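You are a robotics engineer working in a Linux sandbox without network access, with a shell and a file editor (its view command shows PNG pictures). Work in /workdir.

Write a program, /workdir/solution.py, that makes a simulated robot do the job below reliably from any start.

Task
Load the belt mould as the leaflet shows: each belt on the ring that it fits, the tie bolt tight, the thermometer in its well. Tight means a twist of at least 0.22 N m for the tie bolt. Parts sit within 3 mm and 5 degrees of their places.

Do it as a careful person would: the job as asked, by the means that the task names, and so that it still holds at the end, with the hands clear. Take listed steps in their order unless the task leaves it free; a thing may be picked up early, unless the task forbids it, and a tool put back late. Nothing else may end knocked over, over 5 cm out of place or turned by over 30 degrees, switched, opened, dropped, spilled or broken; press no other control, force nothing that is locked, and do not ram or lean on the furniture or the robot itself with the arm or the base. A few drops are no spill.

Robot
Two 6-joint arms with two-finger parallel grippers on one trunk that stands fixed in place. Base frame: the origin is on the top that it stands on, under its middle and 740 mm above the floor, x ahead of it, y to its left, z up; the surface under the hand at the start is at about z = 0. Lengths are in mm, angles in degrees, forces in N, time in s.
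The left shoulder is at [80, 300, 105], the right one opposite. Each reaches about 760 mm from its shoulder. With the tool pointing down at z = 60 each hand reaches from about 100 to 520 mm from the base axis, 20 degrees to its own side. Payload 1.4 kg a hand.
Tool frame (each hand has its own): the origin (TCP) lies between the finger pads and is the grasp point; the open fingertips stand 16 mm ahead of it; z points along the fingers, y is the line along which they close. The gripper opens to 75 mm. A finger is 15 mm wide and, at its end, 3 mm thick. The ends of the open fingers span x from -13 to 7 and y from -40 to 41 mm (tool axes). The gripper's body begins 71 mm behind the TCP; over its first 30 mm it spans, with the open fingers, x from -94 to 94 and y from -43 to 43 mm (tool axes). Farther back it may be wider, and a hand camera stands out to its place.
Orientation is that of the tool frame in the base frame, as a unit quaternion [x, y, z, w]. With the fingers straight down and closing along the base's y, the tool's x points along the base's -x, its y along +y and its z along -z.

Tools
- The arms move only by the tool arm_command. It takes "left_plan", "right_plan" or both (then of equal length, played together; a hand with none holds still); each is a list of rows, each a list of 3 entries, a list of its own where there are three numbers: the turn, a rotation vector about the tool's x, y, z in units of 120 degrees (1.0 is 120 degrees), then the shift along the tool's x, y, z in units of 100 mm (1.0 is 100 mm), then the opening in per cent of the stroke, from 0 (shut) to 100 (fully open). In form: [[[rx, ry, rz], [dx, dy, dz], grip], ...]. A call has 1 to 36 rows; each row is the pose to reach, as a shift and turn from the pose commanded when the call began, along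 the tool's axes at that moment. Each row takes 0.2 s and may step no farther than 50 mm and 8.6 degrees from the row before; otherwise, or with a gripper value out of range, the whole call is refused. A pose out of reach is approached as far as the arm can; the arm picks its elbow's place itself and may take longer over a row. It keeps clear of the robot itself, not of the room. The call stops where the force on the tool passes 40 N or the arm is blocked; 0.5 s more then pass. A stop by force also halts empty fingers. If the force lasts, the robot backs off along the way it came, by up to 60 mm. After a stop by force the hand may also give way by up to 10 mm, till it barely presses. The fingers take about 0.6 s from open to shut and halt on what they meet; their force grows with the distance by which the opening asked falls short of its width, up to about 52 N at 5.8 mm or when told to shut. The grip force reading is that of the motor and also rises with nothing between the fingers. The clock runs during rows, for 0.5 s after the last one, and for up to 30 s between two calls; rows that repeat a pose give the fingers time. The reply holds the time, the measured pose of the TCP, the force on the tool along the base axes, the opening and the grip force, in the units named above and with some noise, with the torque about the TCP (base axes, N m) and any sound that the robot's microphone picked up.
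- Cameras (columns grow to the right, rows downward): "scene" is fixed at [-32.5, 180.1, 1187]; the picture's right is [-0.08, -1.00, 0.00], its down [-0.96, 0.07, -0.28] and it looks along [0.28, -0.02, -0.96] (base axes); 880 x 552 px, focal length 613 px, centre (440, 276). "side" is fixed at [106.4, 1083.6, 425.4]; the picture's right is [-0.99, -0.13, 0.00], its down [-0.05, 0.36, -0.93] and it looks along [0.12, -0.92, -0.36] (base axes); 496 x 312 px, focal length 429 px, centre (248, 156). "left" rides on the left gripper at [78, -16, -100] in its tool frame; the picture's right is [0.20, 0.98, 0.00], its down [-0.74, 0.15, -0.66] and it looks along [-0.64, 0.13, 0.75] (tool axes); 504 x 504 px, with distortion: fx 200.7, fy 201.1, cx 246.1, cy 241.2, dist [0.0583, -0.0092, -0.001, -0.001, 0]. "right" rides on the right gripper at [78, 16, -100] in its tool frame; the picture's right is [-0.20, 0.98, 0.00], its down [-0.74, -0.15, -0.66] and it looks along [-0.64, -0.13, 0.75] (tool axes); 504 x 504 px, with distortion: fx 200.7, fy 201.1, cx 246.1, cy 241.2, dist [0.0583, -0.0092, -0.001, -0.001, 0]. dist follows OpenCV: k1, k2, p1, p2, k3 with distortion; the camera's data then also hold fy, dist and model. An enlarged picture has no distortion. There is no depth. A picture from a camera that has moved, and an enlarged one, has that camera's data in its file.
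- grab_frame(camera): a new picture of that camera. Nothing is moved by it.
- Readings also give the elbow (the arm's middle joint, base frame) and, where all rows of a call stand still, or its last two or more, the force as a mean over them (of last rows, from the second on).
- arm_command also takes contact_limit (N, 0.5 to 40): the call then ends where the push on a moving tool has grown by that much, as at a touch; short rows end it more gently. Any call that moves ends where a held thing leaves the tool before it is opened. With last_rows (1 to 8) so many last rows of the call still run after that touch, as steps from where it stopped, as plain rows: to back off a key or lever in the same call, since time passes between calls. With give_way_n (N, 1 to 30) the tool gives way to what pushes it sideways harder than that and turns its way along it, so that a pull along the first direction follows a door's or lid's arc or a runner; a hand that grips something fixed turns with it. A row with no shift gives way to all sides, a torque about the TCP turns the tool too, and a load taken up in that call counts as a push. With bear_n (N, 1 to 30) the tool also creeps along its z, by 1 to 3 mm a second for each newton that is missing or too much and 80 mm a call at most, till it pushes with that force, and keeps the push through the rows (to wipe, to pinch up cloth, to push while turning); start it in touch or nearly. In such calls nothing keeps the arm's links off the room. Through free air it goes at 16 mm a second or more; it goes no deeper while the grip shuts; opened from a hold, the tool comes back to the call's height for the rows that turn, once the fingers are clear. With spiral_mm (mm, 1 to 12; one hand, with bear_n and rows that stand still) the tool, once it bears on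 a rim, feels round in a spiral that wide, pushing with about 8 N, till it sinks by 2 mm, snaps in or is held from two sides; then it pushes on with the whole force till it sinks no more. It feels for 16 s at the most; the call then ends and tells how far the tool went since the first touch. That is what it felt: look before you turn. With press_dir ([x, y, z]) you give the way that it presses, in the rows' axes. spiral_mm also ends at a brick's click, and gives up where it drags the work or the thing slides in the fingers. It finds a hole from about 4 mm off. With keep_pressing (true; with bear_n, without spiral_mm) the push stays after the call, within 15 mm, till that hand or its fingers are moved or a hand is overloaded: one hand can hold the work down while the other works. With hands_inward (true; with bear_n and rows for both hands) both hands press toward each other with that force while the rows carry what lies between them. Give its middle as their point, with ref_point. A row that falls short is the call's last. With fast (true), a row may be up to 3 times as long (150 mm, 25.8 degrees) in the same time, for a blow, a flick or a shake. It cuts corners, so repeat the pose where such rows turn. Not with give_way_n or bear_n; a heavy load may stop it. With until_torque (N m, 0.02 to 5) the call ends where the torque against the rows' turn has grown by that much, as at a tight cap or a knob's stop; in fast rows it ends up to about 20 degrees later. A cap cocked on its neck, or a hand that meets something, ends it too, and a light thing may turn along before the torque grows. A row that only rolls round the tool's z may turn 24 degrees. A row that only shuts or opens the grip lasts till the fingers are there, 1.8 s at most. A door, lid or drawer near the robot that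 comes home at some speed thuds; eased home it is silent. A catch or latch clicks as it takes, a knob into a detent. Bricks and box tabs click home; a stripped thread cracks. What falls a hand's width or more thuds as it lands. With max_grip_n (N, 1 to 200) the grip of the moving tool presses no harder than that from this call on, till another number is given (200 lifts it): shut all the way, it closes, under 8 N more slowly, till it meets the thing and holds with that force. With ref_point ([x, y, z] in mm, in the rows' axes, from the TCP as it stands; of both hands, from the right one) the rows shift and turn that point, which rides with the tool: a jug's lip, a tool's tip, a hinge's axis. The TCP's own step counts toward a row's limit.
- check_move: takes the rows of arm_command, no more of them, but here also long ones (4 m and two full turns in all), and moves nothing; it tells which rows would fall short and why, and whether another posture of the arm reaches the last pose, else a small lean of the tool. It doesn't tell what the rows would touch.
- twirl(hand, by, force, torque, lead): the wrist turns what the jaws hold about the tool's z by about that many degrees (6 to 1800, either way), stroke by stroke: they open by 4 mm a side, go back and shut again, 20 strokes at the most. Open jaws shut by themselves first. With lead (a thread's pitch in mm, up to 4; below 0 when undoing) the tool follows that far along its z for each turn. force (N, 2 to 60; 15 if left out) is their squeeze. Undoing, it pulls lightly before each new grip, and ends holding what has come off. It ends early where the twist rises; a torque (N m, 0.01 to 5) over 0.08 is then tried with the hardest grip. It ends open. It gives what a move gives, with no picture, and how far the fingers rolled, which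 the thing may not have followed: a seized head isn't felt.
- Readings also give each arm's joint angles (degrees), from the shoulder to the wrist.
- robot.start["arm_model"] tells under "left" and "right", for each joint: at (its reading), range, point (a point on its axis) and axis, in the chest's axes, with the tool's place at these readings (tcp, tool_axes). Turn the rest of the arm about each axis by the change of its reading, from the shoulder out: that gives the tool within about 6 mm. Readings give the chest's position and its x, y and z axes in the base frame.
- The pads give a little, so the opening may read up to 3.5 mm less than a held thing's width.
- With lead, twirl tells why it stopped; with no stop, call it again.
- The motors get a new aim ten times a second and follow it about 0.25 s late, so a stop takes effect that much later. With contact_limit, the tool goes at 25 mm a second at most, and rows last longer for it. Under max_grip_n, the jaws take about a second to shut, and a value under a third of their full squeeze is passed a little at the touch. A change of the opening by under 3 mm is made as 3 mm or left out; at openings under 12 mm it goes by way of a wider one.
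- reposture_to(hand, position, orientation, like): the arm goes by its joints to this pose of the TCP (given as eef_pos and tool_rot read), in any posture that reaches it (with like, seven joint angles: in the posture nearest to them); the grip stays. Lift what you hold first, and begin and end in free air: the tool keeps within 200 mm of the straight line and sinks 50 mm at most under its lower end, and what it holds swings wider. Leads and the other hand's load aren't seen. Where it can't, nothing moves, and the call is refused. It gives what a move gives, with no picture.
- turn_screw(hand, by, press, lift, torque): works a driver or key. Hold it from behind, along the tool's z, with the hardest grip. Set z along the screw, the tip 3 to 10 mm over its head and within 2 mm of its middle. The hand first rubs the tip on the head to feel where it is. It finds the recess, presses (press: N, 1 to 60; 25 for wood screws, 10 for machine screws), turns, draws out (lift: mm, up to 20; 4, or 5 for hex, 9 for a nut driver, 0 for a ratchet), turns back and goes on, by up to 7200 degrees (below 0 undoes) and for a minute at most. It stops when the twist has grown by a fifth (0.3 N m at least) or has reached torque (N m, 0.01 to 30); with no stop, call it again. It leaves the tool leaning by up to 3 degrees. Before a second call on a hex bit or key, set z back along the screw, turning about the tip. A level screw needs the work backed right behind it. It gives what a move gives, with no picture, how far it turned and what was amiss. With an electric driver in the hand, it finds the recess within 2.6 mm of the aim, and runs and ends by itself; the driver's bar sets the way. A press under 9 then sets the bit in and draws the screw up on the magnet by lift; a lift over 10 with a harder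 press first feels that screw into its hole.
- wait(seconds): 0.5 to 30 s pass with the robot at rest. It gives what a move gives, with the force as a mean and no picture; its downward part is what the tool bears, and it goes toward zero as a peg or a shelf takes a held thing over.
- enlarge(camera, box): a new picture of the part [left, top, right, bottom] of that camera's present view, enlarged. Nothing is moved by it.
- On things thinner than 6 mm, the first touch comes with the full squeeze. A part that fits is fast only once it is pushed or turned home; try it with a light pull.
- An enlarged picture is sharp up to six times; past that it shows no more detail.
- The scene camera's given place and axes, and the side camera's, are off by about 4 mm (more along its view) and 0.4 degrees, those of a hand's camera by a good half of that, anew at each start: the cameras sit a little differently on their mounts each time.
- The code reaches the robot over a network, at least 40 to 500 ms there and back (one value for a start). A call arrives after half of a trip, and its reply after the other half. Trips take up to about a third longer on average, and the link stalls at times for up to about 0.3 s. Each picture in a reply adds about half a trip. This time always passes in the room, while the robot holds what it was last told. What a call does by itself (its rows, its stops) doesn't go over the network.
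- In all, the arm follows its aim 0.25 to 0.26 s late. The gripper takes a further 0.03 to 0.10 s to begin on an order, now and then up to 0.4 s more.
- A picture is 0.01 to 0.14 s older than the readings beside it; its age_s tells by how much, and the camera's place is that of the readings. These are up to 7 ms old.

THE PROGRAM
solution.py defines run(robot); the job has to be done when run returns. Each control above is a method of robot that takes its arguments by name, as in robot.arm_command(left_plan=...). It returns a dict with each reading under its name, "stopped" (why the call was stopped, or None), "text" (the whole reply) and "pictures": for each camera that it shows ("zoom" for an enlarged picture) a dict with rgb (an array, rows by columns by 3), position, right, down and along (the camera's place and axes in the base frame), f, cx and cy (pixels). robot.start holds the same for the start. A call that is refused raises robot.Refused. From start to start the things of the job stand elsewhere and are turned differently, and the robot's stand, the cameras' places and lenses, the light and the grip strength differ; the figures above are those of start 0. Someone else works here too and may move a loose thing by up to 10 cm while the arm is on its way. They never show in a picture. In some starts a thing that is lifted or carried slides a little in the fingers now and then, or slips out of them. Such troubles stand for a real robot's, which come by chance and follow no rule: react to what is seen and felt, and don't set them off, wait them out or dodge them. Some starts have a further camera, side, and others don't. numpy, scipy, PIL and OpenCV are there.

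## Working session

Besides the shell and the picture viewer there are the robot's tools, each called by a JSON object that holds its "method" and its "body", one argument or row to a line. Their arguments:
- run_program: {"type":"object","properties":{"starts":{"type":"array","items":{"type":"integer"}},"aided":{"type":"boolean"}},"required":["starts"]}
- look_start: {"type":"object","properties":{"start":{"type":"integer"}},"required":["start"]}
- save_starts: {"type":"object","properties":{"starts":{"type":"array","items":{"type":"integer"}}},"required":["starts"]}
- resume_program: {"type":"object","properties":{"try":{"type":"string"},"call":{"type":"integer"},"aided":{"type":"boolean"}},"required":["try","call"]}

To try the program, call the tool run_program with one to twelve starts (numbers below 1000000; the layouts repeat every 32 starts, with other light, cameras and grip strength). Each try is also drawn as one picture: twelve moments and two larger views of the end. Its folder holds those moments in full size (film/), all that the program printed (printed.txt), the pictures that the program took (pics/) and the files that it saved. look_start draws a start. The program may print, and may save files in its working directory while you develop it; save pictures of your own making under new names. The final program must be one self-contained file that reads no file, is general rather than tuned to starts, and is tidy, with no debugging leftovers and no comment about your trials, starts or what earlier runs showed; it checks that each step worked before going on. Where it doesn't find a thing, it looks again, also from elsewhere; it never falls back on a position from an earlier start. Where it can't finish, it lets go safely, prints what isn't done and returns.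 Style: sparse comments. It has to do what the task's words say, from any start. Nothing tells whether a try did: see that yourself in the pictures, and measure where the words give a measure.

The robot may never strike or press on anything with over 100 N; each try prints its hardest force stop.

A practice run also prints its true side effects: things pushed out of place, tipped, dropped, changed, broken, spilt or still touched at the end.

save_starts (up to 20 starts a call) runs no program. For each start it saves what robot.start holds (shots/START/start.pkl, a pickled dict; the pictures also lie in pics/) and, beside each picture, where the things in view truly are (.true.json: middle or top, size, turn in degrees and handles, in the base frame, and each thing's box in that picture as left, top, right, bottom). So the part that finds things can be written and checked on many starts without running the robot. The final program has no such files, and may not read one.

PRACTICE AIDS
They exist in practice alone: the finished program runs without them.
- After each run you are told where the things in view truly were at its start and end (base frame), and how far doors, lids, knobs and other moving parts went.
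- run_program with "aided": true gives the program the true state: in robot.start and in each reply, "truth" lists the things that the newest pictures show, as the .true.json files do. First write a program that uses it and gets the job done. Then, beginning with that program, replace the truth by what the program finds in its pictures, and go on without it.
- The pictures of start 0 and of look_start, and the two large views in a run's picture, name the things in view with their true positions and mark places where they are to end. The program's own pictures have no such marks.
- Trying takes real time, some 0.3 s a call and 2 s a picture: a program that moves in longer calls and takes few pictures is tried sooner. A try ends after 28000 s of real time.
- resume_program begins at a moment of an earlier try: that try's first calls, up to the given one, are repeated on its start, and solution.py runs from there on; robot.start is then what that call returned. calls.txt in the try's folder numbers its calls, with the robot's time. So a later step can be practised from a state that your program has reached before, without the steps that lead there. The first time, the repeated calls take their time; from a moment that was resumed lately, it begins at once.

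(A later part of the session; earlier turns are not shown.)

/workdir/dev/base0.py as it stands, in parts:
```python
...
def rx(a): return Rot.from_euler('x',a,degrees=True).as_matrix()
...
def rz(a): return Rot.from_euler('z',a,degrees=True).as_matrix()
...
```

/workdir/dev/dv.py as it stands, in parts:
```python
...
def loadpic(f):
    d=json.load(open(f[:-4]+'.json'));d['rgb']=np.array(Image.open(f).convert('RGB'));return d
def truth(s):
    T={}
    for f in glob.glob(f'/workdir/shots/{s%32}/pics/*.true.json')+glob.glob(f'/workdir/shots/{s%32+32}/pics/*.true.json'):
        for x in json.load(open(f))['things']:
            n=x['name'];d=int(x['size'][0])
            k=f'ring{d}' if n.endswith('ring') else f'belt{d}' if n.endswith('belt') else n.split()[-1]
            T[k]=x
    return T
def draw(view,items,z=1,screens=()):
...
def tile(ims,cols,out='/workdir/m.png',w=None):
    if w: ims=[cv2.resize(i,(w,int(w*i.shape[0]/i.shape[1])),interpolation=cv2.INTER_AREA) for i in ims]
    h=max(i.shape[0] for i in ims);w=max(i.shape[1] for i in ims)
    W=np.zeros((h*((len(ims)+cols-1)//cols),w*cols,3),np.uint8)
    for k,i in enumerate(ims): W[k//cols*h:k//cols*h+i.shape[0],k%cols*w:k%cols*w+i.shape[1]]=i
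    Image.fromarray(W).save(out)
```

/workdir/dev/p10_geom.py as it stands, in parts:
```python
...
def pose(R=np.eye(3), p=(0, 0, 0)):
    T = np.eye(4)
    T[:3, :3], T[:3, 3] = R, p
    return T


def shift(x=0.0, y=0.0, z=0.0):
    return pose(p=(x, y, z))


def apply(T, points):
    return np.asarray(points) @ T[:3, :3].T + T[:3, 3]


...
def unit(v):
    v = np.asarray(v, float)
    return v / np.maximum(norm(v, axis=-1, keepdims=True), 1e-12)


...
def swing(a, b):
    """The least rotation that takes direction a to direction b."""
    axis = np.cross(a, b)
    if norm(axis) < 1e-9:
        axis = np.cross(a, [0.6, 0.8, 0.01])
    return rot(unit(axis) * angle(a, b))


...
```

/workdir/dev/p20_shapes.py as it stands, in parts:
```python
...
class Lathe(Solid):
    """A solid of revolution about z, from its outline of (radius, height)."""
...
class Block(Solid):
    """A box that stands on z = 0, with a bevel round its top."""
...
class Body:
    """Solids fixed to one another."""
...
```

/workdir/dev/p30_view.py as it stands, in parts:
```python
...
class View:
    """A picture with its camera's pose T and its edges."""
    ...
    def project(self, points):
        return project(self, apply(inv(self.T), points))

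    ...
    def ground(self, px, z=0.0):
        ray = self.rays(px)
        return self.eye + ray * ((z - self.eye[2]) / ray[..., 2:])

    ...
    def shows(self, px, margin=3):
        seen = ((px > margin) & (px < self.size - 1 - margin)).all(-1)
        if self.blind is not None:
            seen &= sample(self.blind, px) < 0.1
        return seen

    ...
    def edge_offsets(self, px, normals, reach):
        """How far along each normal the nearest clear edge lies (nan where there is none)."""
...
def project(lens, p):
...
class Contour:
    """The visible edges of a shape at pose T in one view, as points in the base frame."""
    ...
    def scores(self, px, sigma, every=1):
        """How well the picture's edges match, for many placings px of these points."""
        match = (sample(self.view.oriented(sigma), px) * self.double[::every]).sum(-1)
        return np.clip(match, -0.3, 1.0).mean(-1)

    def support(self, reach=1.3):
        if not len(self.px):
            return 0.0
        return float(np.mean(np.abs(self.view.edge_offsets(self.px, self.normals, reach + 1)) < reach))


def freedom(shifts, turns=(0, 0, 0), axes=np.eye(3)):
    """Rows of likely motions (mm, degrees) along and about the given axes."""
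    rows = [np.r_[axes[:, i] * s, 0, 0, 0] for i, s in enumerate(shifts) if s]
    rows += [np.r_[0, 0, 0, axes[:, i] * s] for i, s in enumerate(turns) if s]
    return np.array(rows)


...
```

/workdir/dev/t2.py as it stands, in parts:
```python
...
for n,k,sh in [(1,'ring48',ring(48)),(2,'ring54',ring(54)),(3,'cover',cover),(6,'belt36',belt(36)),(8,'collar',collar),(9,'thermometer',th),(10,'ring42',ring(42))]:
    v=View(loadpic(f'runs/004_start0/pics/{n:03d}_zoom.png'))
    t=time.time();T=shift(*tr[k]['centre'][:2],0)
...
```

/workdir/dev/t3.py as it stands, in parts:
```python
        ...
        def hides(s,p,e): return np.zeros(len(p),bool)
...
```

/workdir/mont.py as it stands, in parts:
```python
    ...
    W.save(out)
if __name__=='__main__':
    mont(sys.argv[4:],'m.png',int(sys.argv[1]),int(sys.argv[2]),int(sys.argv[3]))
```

{"method": "run_program", "body": {
  "starts": [17],
  "aided": true
}}

```text
start 17: the program ran to its end; ended at 215 s after 210 calls; force stops 0; side effects: none; picture: runs/006_start17/film.png
truly, at the start (base frame, mm): largest mould ring middle [156.0, 243.0, 13.0], turned 154.0 degrees; uncured belt middle [250.0, -166.0, 6.0], turned -96.0 degrees; large mould ring middle [190.0, 143.0, 13.0], turned -109.0 degrees; uncured belt middle [373.0, -261.0, 6.0], turned -85.0 degrees; medium mould ring middle [246.0, 351.0, 13.0], turned -171.0 degrees; uncured belt middle [113.0, -55.0, 6.0], turned -153.0 degrees; small mould ring middle [393.0, -38.0, 13.0], turned -42.0 degrees; uncured belt middle [201.0, -34.0, 6.0], turned -91.0 degrees; smallest mould ring middle [186.0, 35.0, 13.0], turned -122.0 degrees; uncured belt middle [449.0, 222.0, 6.0], turned -110.0 degrees; mould cover middle [411.0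, 294.0, 10.0], turned -34.0 degrees; thrust collar middle [340.0, 495.0, 8.0], turned -111.0 degrees; dial thermometer middle [334.0, -83.0, 19.0], turned -104.0 degrees; tie bolt middle [321.0, -202.0, 12.0], turned -8.0 degrees; bolt holder middle [455.0, -230.0, 45.0], turned -90.0 degrees; mould base middle [305.0, 100.0, 24.0], turned -90.0 degrees
truly, at the end (base frame, mm): largest mould ring middle [156.0, 243.0, 13.0], turned 154.0 degrees; uncured belt middle [250.0, -166.0, 6.0], turned -96.0 degrees; large mould ring middle [190.0, 143.0, 13.0], turned -109.0 degrees; uncured belt middle [373.0, -261.0, 6.0], turned -85.0 degrees; medium mould ring middle [246.0, 351.0, 13.0], turned -171.0 degrees; uncured belt middle [113.0, -55.0, 6.0], turned -153.0 degrees; small mould ring middle [393.0, -38.0, 13.0], turned -42.0 degrees; uncured belt middle [201.0, -34.0, 6.0], turned -91.0 degrees; smallest mould ring middle [186.0, 35.0, 13.0], turned -122.0 degrees; uncured belt middle [449.0, 222.0, 6.0], turned -110.0 degrees; mould cover middle [411.0, 294.0, 10.0], turned -34.0 degrees; thrust collar middle [340.0, 495.0, 8.0], turned -111.0 degrees; dial thermometer middle [334.0, -83.0, 19.0], turned -104.0 degrees; tie bolt middle [321.0, -202.0, 12.0], turned -8.0 degrees; bolt holder middle [455.0, -230.0, 45.0], turned -90.0 degrees; roll of belting middle [620.0, -480.0, 20.0], turned 90.0 degrees
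!! None ["left hand out of reach, approached as far as the arm can: row 3 (row 3: the arm would meet the robot's body; short by 21.0 mm and 3.0 degrees)"]
!! None ['left hand out of reach, approached as far as the arm can: row 3 (row 3: joint 4 at its end (1 is at the shoulder); short by 9.0 mm and 1.0 degrees)']
!! None ['left hand out of reach, approached as far as the arm can: row 11 (row 11: joint 4 at its end (1 is at the shoulder); short by 6.0 mm and 8.0 degrees)']
!! None ['left hand out of reach, approached as far as the arm can: row 3 (row 3: joint 4 at its end (1 is at the shoulder); short by 13.0 mm and 4.0 degrees)']
!! None ['left hand out of reach, approached as far as the arm can: row 3 (row 3: joint 4 at its end (1 is at the shoulder); short by 2.0 mm and 4.0 degrees)']
!! None ['left hand out of reach, approached as far as the arm can: row 16 (row 16: joint 4 at its end (1 is at the shoulder); short by 10.0 mm and 4.0 degrees)']
!! None ["right hand out of reach, approached as far as the arm can: row 1 (row 1: the arm would meet the robot's body; short by 4.0 mm and 1.0 degrees)"]
!! None ['right hand out of reach, approached as far as the arm can: row 13 (row 13: joint 4 at its end (1 is at the shoulder); short by 18.0 mm and 8.0 degrees)']
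!! None ['right hand out of reach, approached as far as the arm can: row 7 (row 7: joint 4 at its end (1 is at the shoulder); short by 3.0 mm and 8.0 degrees)']
!! None ['right hand out of reach, approached as far as the arm can: row 11 (row 11: joint 4 at its end (1 is at the shoulder); short by 3.0 mm and 4.0 degrees)']
!! None ['right hand out of reach, approached as far as the arm can: row 1 (row 1: joint 4 at its end (1 is at the shoulder); short by 3.0 mm and 4.0 degrees)']
```

```bash
cd /workdir; cat > dev/t5.py <<'E'
exec(open('dev/dv.py').read())
L=pickle.load(open('runs/006_start17/log.pkl','rb'))
print([(i,l[0]) for i,l in enumerate(L) if l[0][0]!='w' or l[0]=='well'])
tile([l[3]['rgb'] for l in L if l[0][:4] in('hand','tip0','tip9','tip-')],2,'m.png')
tile([l[3]['rgb'] for l in L if l[0][:4] in('fing',)][:4]+[l[3]['rgb'] for l in L if l[0] in('wide100','wide0')][:2],3,'m2.png')
E
python3 dev/t5.py
```

```text
[(1, 'fing100'), (3, 'fing66'), (5, 'fing33'), (7, 'fing0'), (9, 'fing100'), (11, 'fing66'), (13, 'fing33'), (15, 'fing0'), (16, 'hand0_100'), (17, 'tip0_100'), (18, 'hand90_100'), (19, 'tip90_100'), (20, 'hand90_0'), (21, 'tip90_0'), (22, 'hand-90_100'), (23, 'tip-90_100'), (25, 'ring60'), (27, 'ring60'), (29, 'ring54'), (31, 'ring54'), (33, 'ring48'), (35, 'ring48'), (37, 'belt36'), (39, 'belt36'), (41, 'cover'), (43, 'cover'), (45, 'collar'), (47, 'collar'), (49, 'spigot'), (51, 'spigot'), (53, 'base'), (55, 'base'), (57, 'belt60'), (59, 'belt60'), (61, 'belt54'), (63, 'belt54'), (65, 'belt48'), (67, 'belt48'), (69, 'ring42'), (71, 'belt42'), (73, 'belt42'), (75, 'ring36'), (77, 'ring36'), (79, 'well'), (81, 'thermometer'), (83, 'thermometer'), (85, 'bolt'), (87, 'bolt'), (89, 'holder')]
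```

View /workdir/m.png

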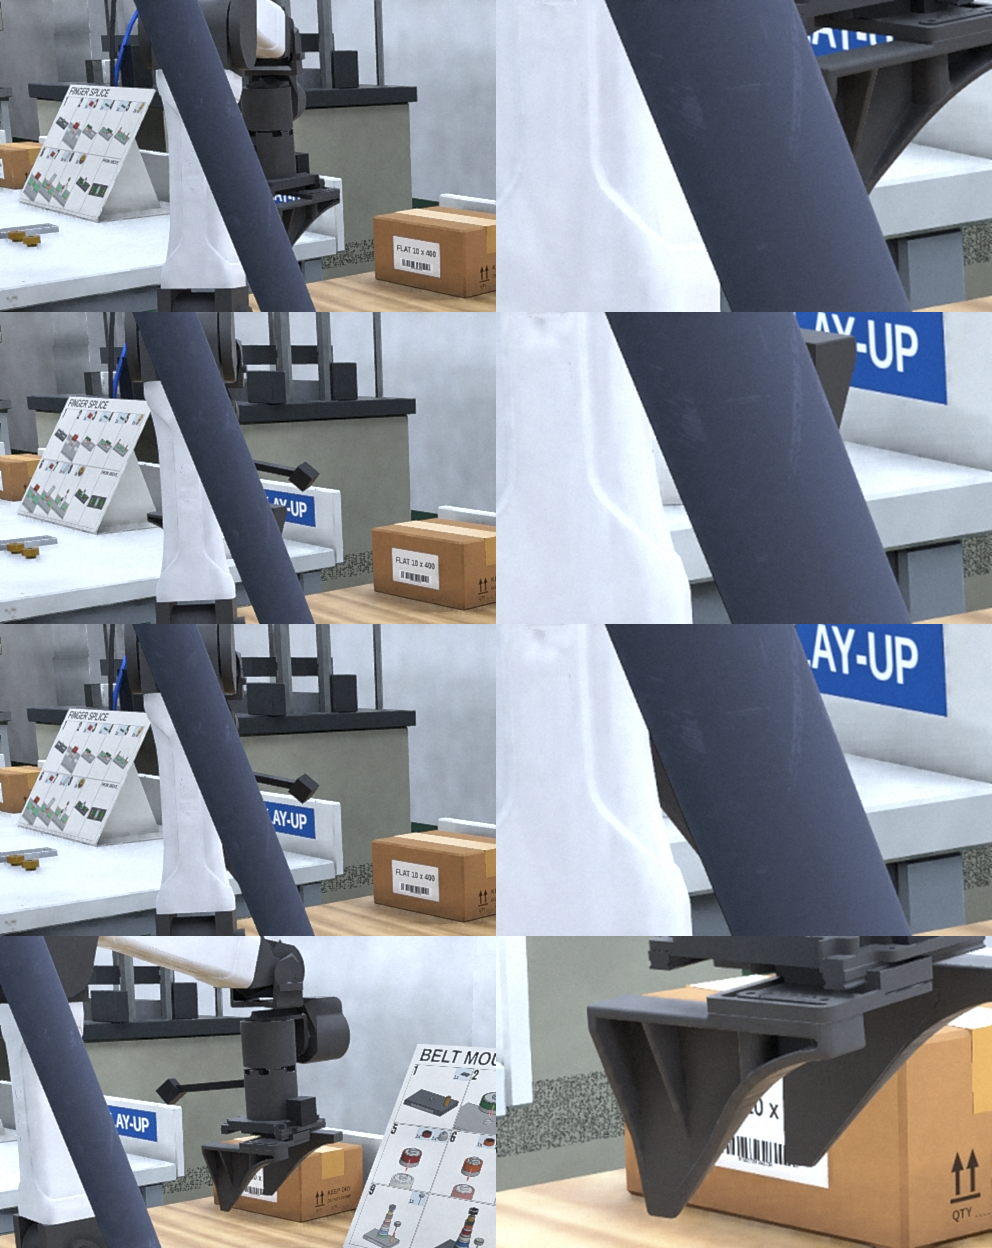

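View /workdir/m2.png

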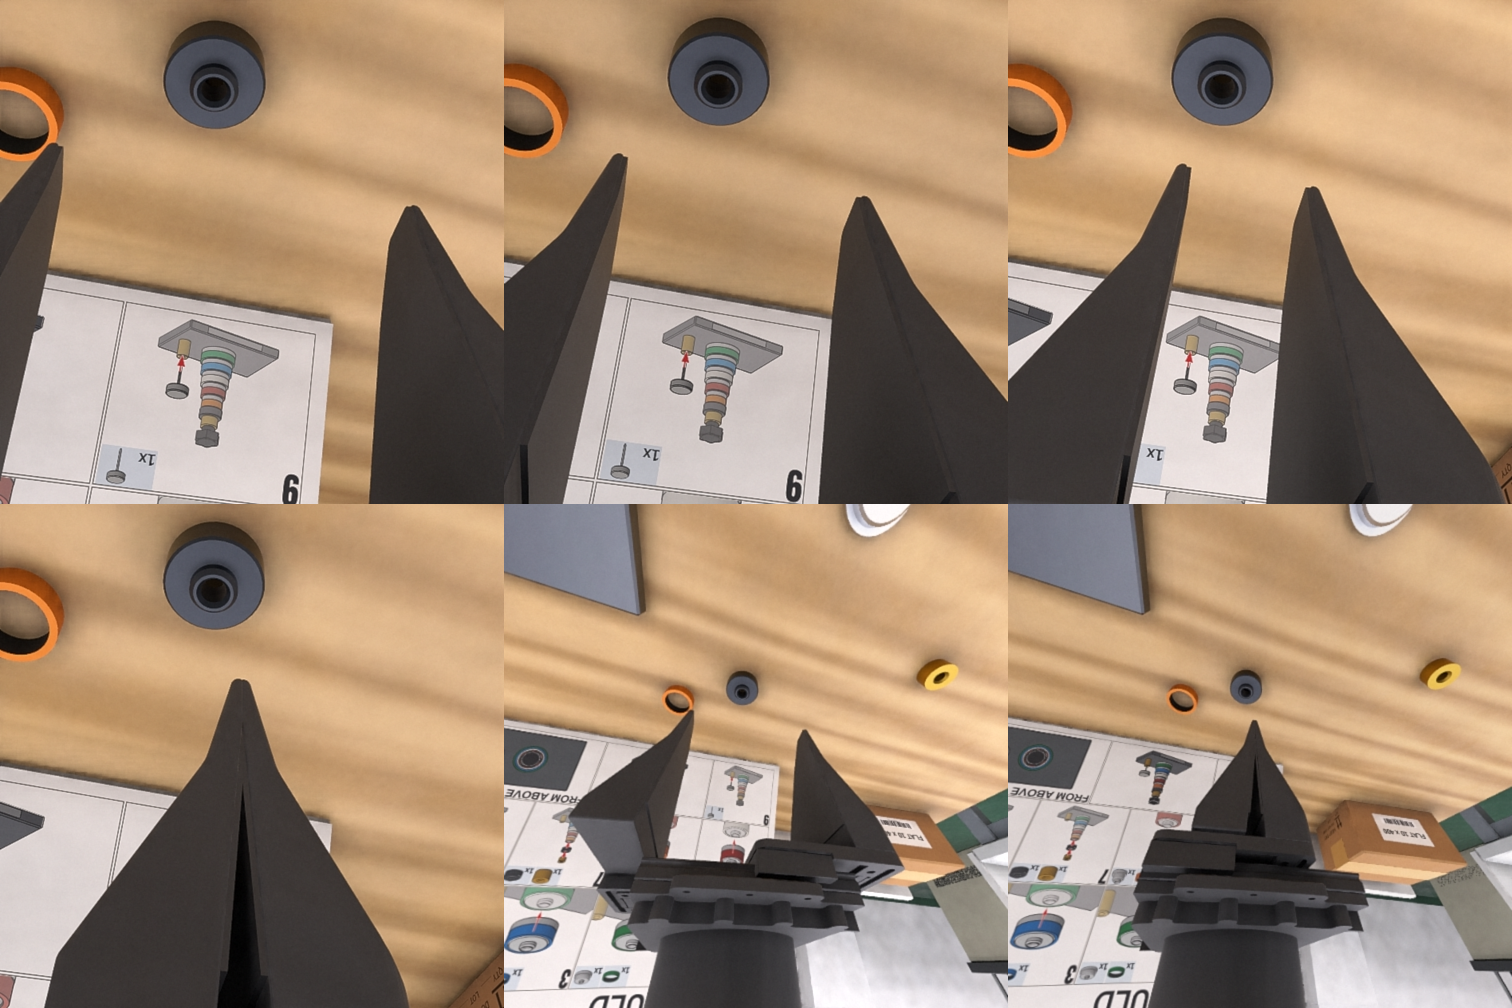

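```bash
cd /workdir; cat > dev/t5.py <<'E'
exec(open('dev/dv.py').read())
L=pickle.load(open('runs/006_start17/log.pkl','rb'))
tile([L[i][3]['rgb'] for i in (27,31,41,45,49,51,79,81,83,85,87,89)],4,'m.png',w=440)
E
python3 dev/t5.py
```

```text
(no output)
```

View /workdir/m.png

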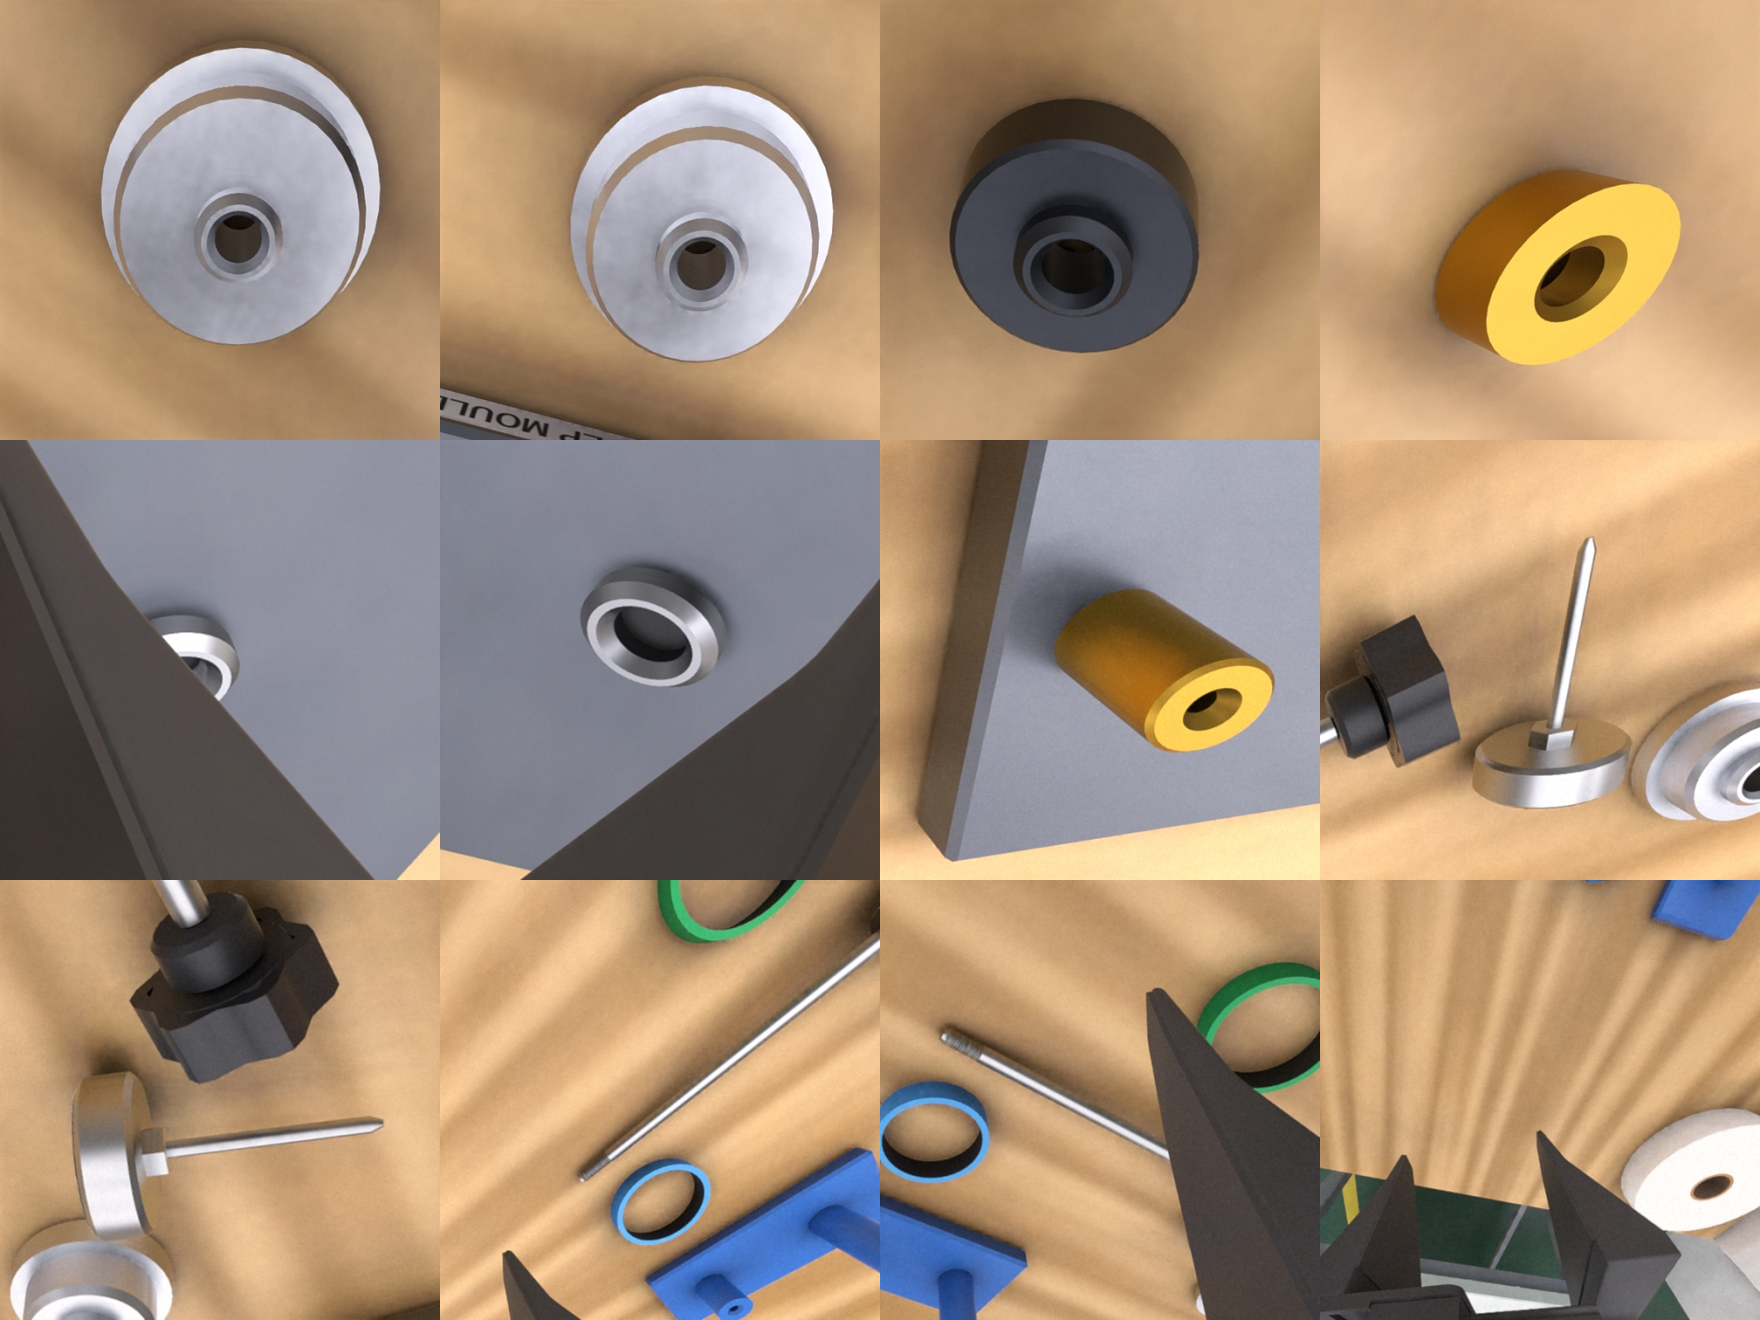

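```bash
cd /workdir; cat > dev/dims.py <<'E'
exec(open('dev/dv.py').read())
L=pickle.load(open('runs/006_start17/log.pkl','rb'));tr=truth(17);tr0=truth(0)
def solve(items,fn,P,fixed=(),show=None):
    names=[k for k in P if k not in fixed];Ts=[]
    for v,T,D in items:
        f=Fit([v],Lathe(fn(P,D)),T,freedom((14,14,10),(3,3,0),T[:3,:3]));Ts.append(f.T)
    for it,reach in enumerate([7,6,5,4,4,3,3,2,2,2,1.5,1.5]):
        rows=[];rs=[];n=len(names)
        for k,(v,_,D) in enumerate(items):
            T=Ts[k];O=np.array(fn(P,D),float);sh=Lathe(O);eye=apply(inv(T),v.eye)
            a=np.linspace(0,2*np.pi,90,endpoint=False);idx=np.repeat(np.arange(len(O)),90);A=np.tile(a,len(O));w=np.zeros(len(A))
            for i in range(len(O)-1):
                if O[i,0]==O[i+1,0]>0 and O[i+1,1]-O[i,1]>4:
                    for s in(1,-1):
                        m=int((O[i+1,1]-O[i,1])/0.8);idx=np.r_[idx,[i]*m];A=np.r_[A,[np.arctan2(eye[1],eye[0])+s*np.arccos(min(1,O[i,0]/norm(eye[:2])))]*m];w=np.r_[w,np.linspace(.1,.9,m)]
            def pts(O,dA=0,dw=0):
                X=O[idx]*(1-w-dw)[:,None]+O[np.minimum(idx+1,len(O)-1)]*(w+dw)[:,None];return np.c_[X[:,0]*np.cos(A+dA),X[:,0]*np.sin(A+dA),X[:,1]]
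            p=pts(O);px=v.project(apply(T,p));ok=~sh.hides(p,eye)&v.shows(px)&(O[idx,0]>0)
            t=unit(v.project(apply(T,pts(O,0.01*(w==0),0.01*(w>0))))-px);N=np.c_[-t[:,1],t[:,0]]
            off=v.edge_offsets(px,N,reach);ok&=~np.isnan(off)
            J=np.zeros((len(p),n+5*len(items)))
            for j,nm in enumerate(names): J[:,j]=((v.project(apply(T,pts(np.array(fn({**P,nm:P[nm]+.01},D),float))))-px)*N).sum(1)*100
            for j in range(5):
                e=np.zeros(6);e[j]=.01;J[:,n+5*k+j]=((v.project(apply(T@pose(rot(e[3:]),e[:3]),p))-px)*N).sum(1)*100
            rows.append(J[ok]);rs.append(off[ok])
        J=np.vstack(rows);r=np.concatenate(rs);x=np.zeros(J.shape[1])
        for _ in range(5):
            w=1/(1+((r-J@x)/(0.4*reach))**2)**2;x=np.linalg.solve((J.T*w)@J+np.eye(len(x))*5,(J.T*w)@r)
        for j,nm in enumerate(names): P[nm]+=x[j]
        for k in range(len(items)):
            e=np.r_[x[n+5*k:n+5*k+5],0];Ts[k]=Ts[k]@pose(rot(e[3:]),e[:3])
    print({k:round(float(v),2) for k,v in P.items()},[round(Contour(v,Lathe(fn(P,D)),T).support(),2) for (v,_,D),T in zip(items,Ts)])
    return [draw(v,[(Lathe(fn(P,D)),T)]) for (v,_,D),T in zip(items,Ts)]
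def item(i,z=0):
    k=L[i][0];x=tr[k];return View(L[i][3]),shift(*x['centre'][:2],z),x['size'][0]
def item0(n,k):
    x=tr0[k];return View(loadpic(f'runs/004_start0/pics/{n:03d}_zoom.png')),shift(*x['centre'][:2],0),x['size'][0]
if __name__=='__main__':
  ims=[]
  def ring(p,D):
    r=D/2;return [(r,0),(r,p['fh']),(r-p['st'],p['fh']),(r-p['st'],p['h']-p['c']),(r-p['st']-p['c2'],p['h']),(p['sr'],p['h']),(p['sr'],p['top']-p['sc']),(p['so'],p['top']),(p['si'],p['top']),(p['b'],p['top']-p['bc']),(p['b'],5),(9,5),(9,0)]
  ims+=solve([item(i) for i in (25,27,29,31,33,35,69,75,77)]+[item0(1,'ring48'),item0(2,'ring54'),item0(10,'ring42')],ring,dict(fh=8,st=4,h=22,c=1.5,c2=1.5,sr=8.6,top=26,sc=1.5,so=7.3,si=6.2,b=4.7,bc=1.5))[-4:-2]
  ims+=solve([item(i) for i in (37,39,57,59,61,63,65,67,71,73)]+[item0(6,'belt36')],lambda p,D:[(D/2-p['w'],0),(D/2,0),(D/2,p['h']),(D/2-p['w'],p['h'])],dict(w=3.4,h=12))[2:3]
  ims+=solve([item(41),item(43),item0(3,'cover')],lambda p,D:[(19,0),(19,p['h']-p['c']),(19-p['c'],p['h']),(p['sr'],p['h']),(p['sr'],p['top']-p['sc']),(p['so'],p['top']),(p['si'],p['top']),(p['b'],p['top']-p['bc']),(p['b'],5),(9,5),(9,0)],dict(h=15,c=1,sr=8.6,top=19,sc=1.5,so=7.3,si=6.2,b=4.7,bc=1.5))[:1]
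  ims+=solve([item(45),item(47),item0(8,'collar')],lambda p,D:[(14,0),(14,p['top']),(p['si'],p['top']),(p['b'],p['top']-p['bc']),(p['b'],5),(9,5),(9,0)],dict(top=16,si=6.7,b=4.7,bc=2))[:1]
  ims+=solve([(View(L[79][3]),shift(305,30,16),0)],lambda p,D:[(p['r'],0),(p['r'],32-p['c']),(p['r']-p['c'],32),(p['si'],32),(p['b'],32-p['bc']),(p['b'],0)],dict(r=10,c=1,si=4.5,b=2.4,bc=2),fixed=('r',))
  ims+=solve([(View(L[51][3]),shift(305,100,16),0)],lambda p,D:[(p['sr'],0),(p['sr'],p['top']-p['sc']),(p['so'],p['top']),(p['si'],p['top']),(p['b'],p['top']-p['bc']),(p['b'],0)],dict(sr=8.7,top=4,sc=1.5,so=7.3,si=6.2,b=4.3,bc=1.5),fixed=('sr',))
  T=pose(rz(-104)@rx(90),(334,-83,19));print(T[:3,2])
  def th(p,D): return [(0,0),(19-p['c0'],0),(19,p['c0']),(19,p['h']-p['c']),(19-p['c'],p['h']),(p['n'],p['h']),(p['n'],p['nh']),(p['s'],p['nh']),(p['s'],p['L']-p['tc']),(p['t'],p['L']),(0,p['L'])]
  T=pose(swing(UP,[-0.97,0.24,0]),(334,-83,19))@shift(0,0,-34)
  ims+=solve([(View(L[81][3]),T,0),(View(L[83][3]),T,0),item0(9,'thermometer')],th,dict(c0=1,h=12,c=1.5,n=5,nh=17,s=2,L=68,tc=4,t=0.7))[:2]
  tile(ims,3,w=504)
E
python3 dev/dims.py
```

```text
{'fh': 7.41, 'st': 4.04, 'h': 20.42, 'c': 2.24, 'c2': 1.57, 'sr': 9.0, 'top': 25.45, 'sc': 1.82, 'so': 7.41, 'si': 6.24, 'b': 4.73, 'bc': 2.06} [0.89, 0.87, 0.93, 0.93, 0.94, 0.89, 0.25, 0.92, 0.1, 0.93, 0.93, 0.92]
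{'w': 3.3, 'h': 12.04} [0.99, 0.98, 0.99, 0.98, 0.99, 0.99, 0.99, 0.99, 0.99, 0.42, 0.99]
{'h': 13.57, 'c': 0.99, 'sr': 9.01, 'top': 18.63, 'sc': 1.85, 'so': 7.42, 'si': 6.25, 'b': 4.79, 'bc': 2.11} [0.92, 0.98, 0.8]
{'top': 15.53, 'si': 6.74, 'b': 4.75, 'bc': 2.06} [0.98, 0.96, 0.99]
{'r': 10.0, 'c': 0.99, 'si': 4.52, 'b': 2.5, 'bc': 3.06} [0.87]
{'sr': 8.7, 'top': 4.78, 'sc': 1.77, 'so': 7.14, 'si': 6.02, 'b': 4.59, 'bc': 2.01} [0.93]
[-0.97  0.24  0.  ]
{'c0': 0.02, 'h': 11.58, 'c': 1.49, 'n': 5.45, 'nh': 16.59, 's': 1.78, 'L': 66.69, 'tc': 3.96, 't': -0.0} [0.9, 0.85, 0.84]
```

View /workdir/m.png

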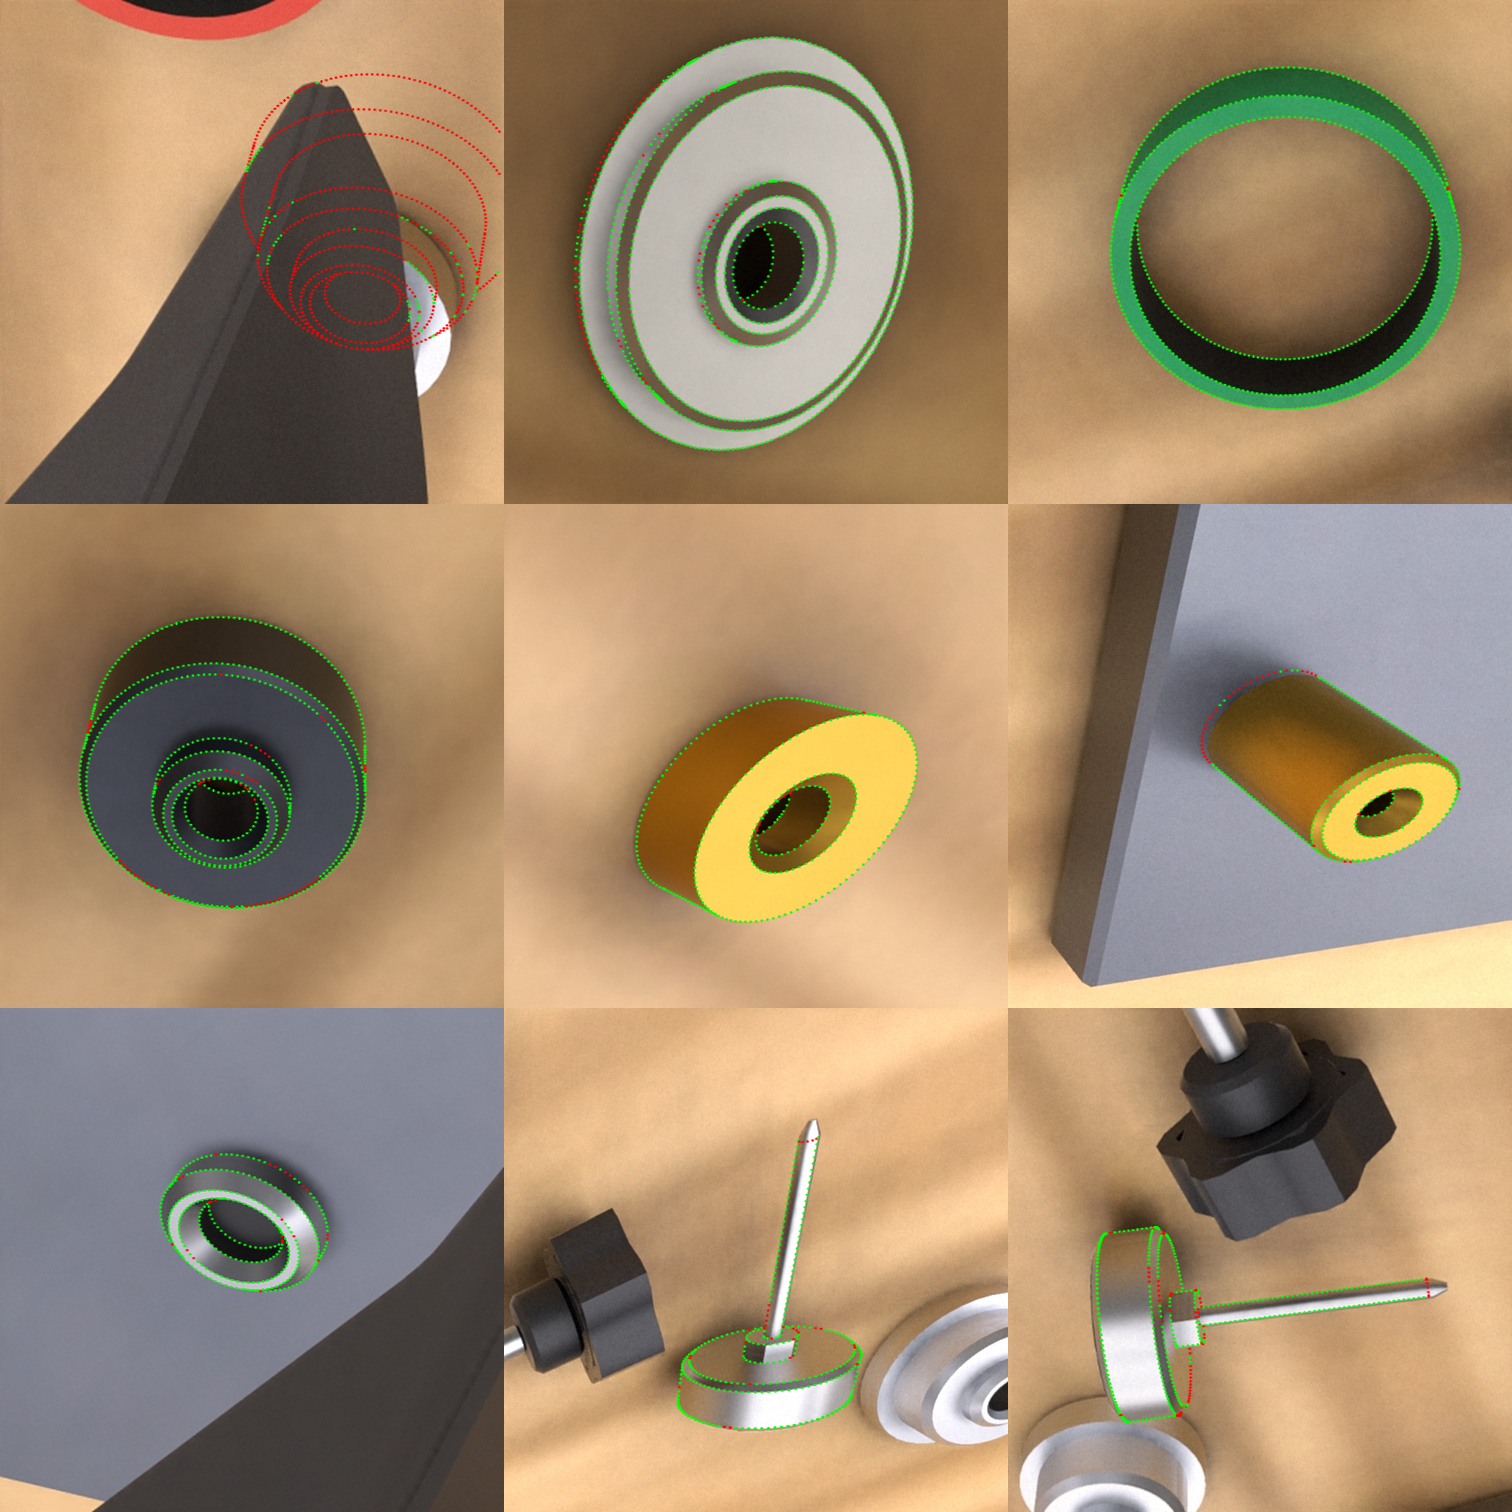

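```bash
cd /workdir
cat > dev/t6.py <<'E'
exec(open('dev/dv.py').read())
L=pickle.load(open('runs/006_start17/log.pkl','rb'));tr=truth(17);tr0=truth(0)
def scan(views,fn,P,T,free,rng,screens=()):
    f=Fit(views,fn(P),T,free,screens);T=f.T
    for it in range(2):
        for k,(w,n) in rng.items():
            best=[]
            for d in np.linspace(-w,w,n)/(1+2*it):
                sh=fn({**P,k:P[k]+d});g=Fit(views,sh,T,free,screens,search=False)
                cs=[Contour(v,sh,g.T,screens) for v in views]
                best.append((np.mean([c.scores(c.px[None],1.3)[0] for c in cs]),d,g.T))
            _,d,T=max(best,key=lambda b:b[0]);P[k]+=d
    print({k:round(float(v),2) for k,v in P.items()},T[:3,3],T[:3,2])
    return [draw(v,[(fn(P),T)]) for v in views]
def bolt(p): return Lathe([(0,0),(p['t'],0),(4,p['tc']),(4,p['th']),(4,p['s']),(p['hr']-p['hc'],p['s']),(p['hr'],p['s']+p['hc']),(p['hr'],p['k']),(19.5,p['k']),(19.5,p['L']),(0,p['L'])],faint=(8,9))
x=tr0['bolt'];a=rz(x['yaw'])@rx(84)@UP;print(a)
V=[View(loadpic(f'runs/004_start0/pics/00{n}_zoom.png')) for n in (4,5)]
V0=View(loadpic('runs/004_start0/pics/000_right.png'))
d=unit(V0.ground(np.array([70,48.]),19)-V0.ground(np.array([300,51.]),4));print(d)
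T=pose(swing(UP,d),V0.ground(np.array([301,51.]),3))
ims=scan(V,bolt,dict(t=2.5,tc=2.5,th=14,s=144,hr=11,hc=1.5,k=154,L=170),T,freedom((3,3,3),(1,1,0),T[:3,:3]),dict(s=(8,33),hr=(2,9),k=(6,13),hc=(1,5),th=(4,17),t=(1,5),tc=(1.5,7)))
def base(p): return Body(Block(180,120,p['h'],p['b']),(Lathe([(9,0),(9,3.2),(7.4,5),(6.25,5),(4.75,3),(4.75,0)]),shift(0,0,p['h'])),(Lathe([(10,p['h']),(10,47),(9,48),(4.5,48),(2.5,45),(2.5,p['h'])]),shift(p['x'],p['y'],0)))
for i in (53,55): ims+=scan([View(L[i][3])],base,dict(h=16,b=2,x=68,y=0),pose(rz(-90),(305,100,0)),freedom((6,6,6),(2,2,2)),dict(x=(4,17),h=(3,7),b=(1,9),y=(1,3)))
def holder(p): return Body(Block(130,60,p['h'],1.5),(Lathe([(p['r'],p['h']),(p['r'],90),(7,90),(4.75,87),(4.75,p['h'])]),shift(p['x'],0,0)),(Lathe([(p['r'],p['h']),(p['r'],p['h2']),(4.5,p['h2']),(2.5,p['h2']-3),(2.5,p['h'])]),shift(p['x2'],0,0)))
ims+=scan([View(loadpic('runs/004_start0/pics/007_zoom.png'))],holder,dict(h=12,r=11,x=-30,x2=35,h2=45),pose(rz(-90),(455,-230,0)),freedom((6,6,6),(2,2,2)),dict(x=(8,17),x2=(8,17),h2=(10,21),h=(3,7),r=(2,9)))
tile(ims,3)
E
python3 dev/t6.py
```

```text
[ 0.53 -0.84  0.1 ]
[-0.19 -0.98  0.09]
{'t': 2.83, 'tc': 2.5, 'th': 15.67, 's': 143.33, 'hr': 11.0, 'hc': 1.67, 'k': 154.0, 'L': 170.0} [ 319.86 -233.84   -0.72] [-0.18 -0.98  0.11]
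{'h': 18.0, 'b': 2.08, 'x': 66.33, 'y': -1.0} [296.36  97.77  -3.86] [ 0.05 -0.02  1.  ]
{'h': 18.0, 'b': 2.25, 'x': 67.83, 'y': 0.0} [294.66 100.56  -0.74] [ 0.05 -0.01  1.  ]
{'h': 12.0, 'r': 9.83, 'x': -33.0, 'x2': 37.33, 'h2': 42.0} [ 460.79 -235.65   -5.27] [-0.02  0.05  1.  ]
```

View /workdir/m.png

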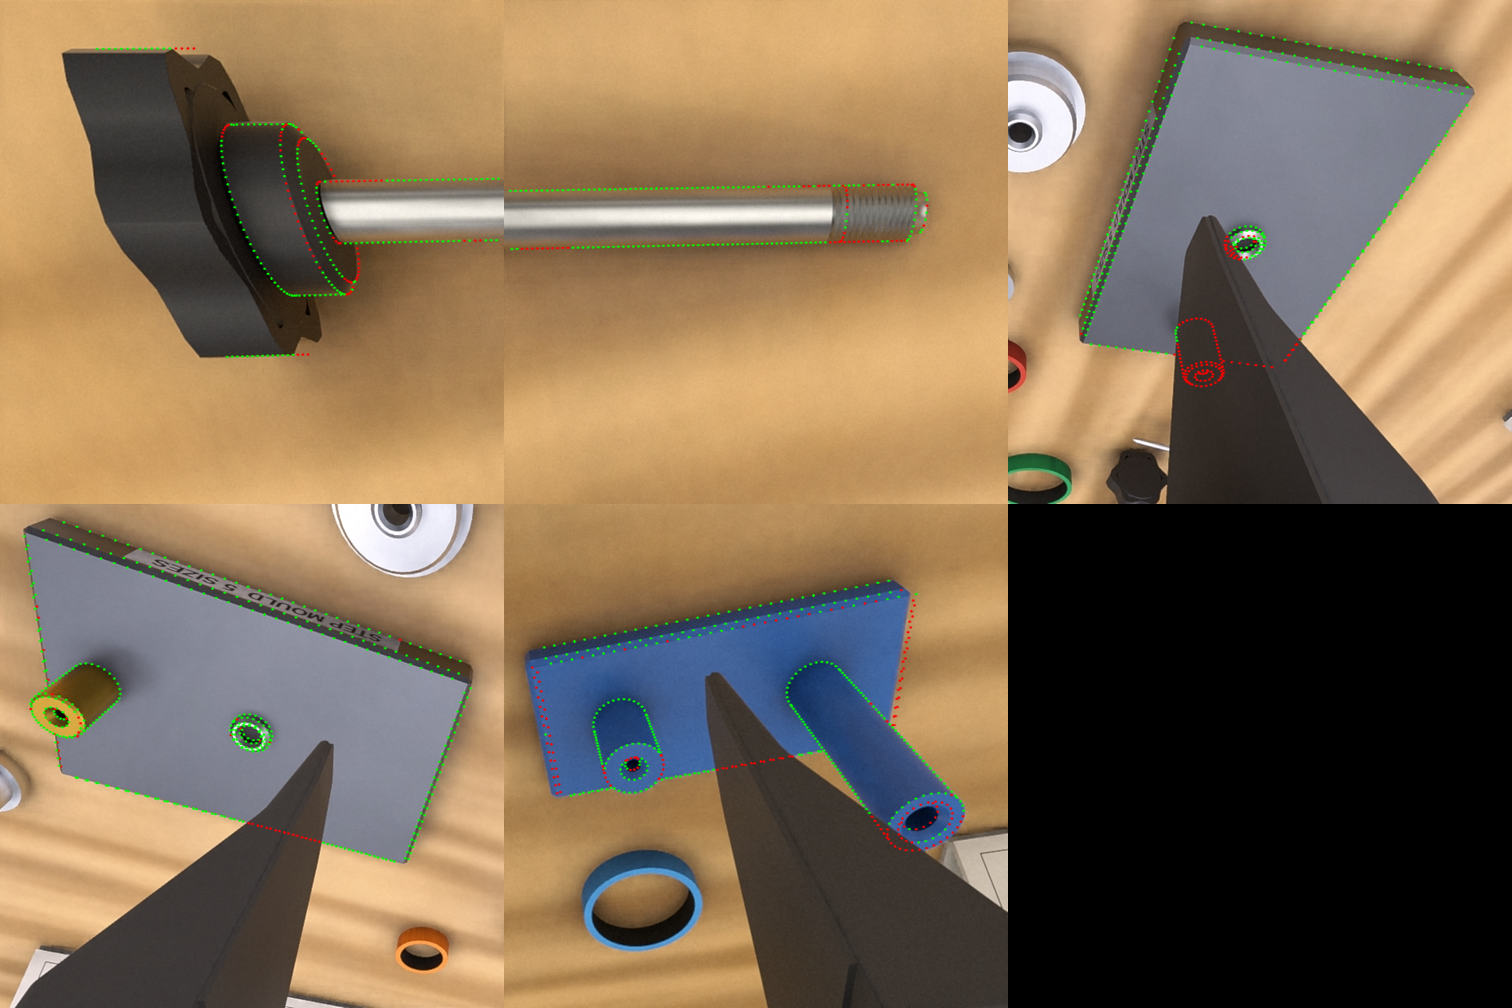

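```bash
cd /workdir; cat > dev/t7.py <<'E'
exec(open('dev/dv.py').read())
L=pickle.load(open('runs/006_start17/log.pkl','rb'))
def rd(h,r): return pose(Rotation.from_quat(r[h+'_tool_rot']).as_matrix(),r[h+'_eef_pos'])
def tv(p,h,r):
    v=View(p);v.T=inv(rd(h,r))@v.told;return v
V={int(l[0][4:]):(tv(l[3],l[1],l[2]),l[2]['left_gripper_width']) for l in L[:8] if l[0][:4]=='fing'}
print({k:w for k,(v,w) in V.items()})
F=dict(tip=[(100,-1,55,144),(100,1,412,205),(66,-1,114,153),(66,1,358,196),(33,-1,174,163),(33,1,304,186)],
 inner=[(100,-1,63,147),(100,1,405,208),(66,-1,123,157),(66,1,352,199),(33,-1,183,167),(33,1,297,190)],
 back=[(100,-1,61,180),(100,1,389,245),(66,1,338,235),(33,1,285,230)],
 kink=[(100,1,468,296),(66,-1,51,238),(66,1,411,288),(33,-1,132,244),(33,1,347,274),(0,-1,207,252),(0,1,279,262)],
 root=[(0,-1,57,452),(0,1,400,480),(33,1,488,490)])
for k,obs in F.items():
    f=lambda x:np.ravel([V[g][0].project(np.array([x[0],s*(V[g][1]/2+x[1])+x[3],x[2]]))-[u,v] for g,s,u,v in obs]+[[x[3]*.1,0]])
    r=least_squares(f,[0,0,0,0]);print(k,r.x,np.abs(r.fun).max().round(1))
E
python3 dev/t7.py
```

```text
{100: 75.0, 66: 49.9, 33: 25.1, 0: 0.0}
tip [ 2.75  1.77 13.65 -0.59] 1.4
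inner [ 2.63  0.01 12.58 -0.42] 1.8
back [-7.66  0.24 12.42 -0.58] 7.6
kink [  5.54   6.66 -17.08  -1.05] 6.9
root [  6.09  22.22 -57.23  -1.78] 7.2
```

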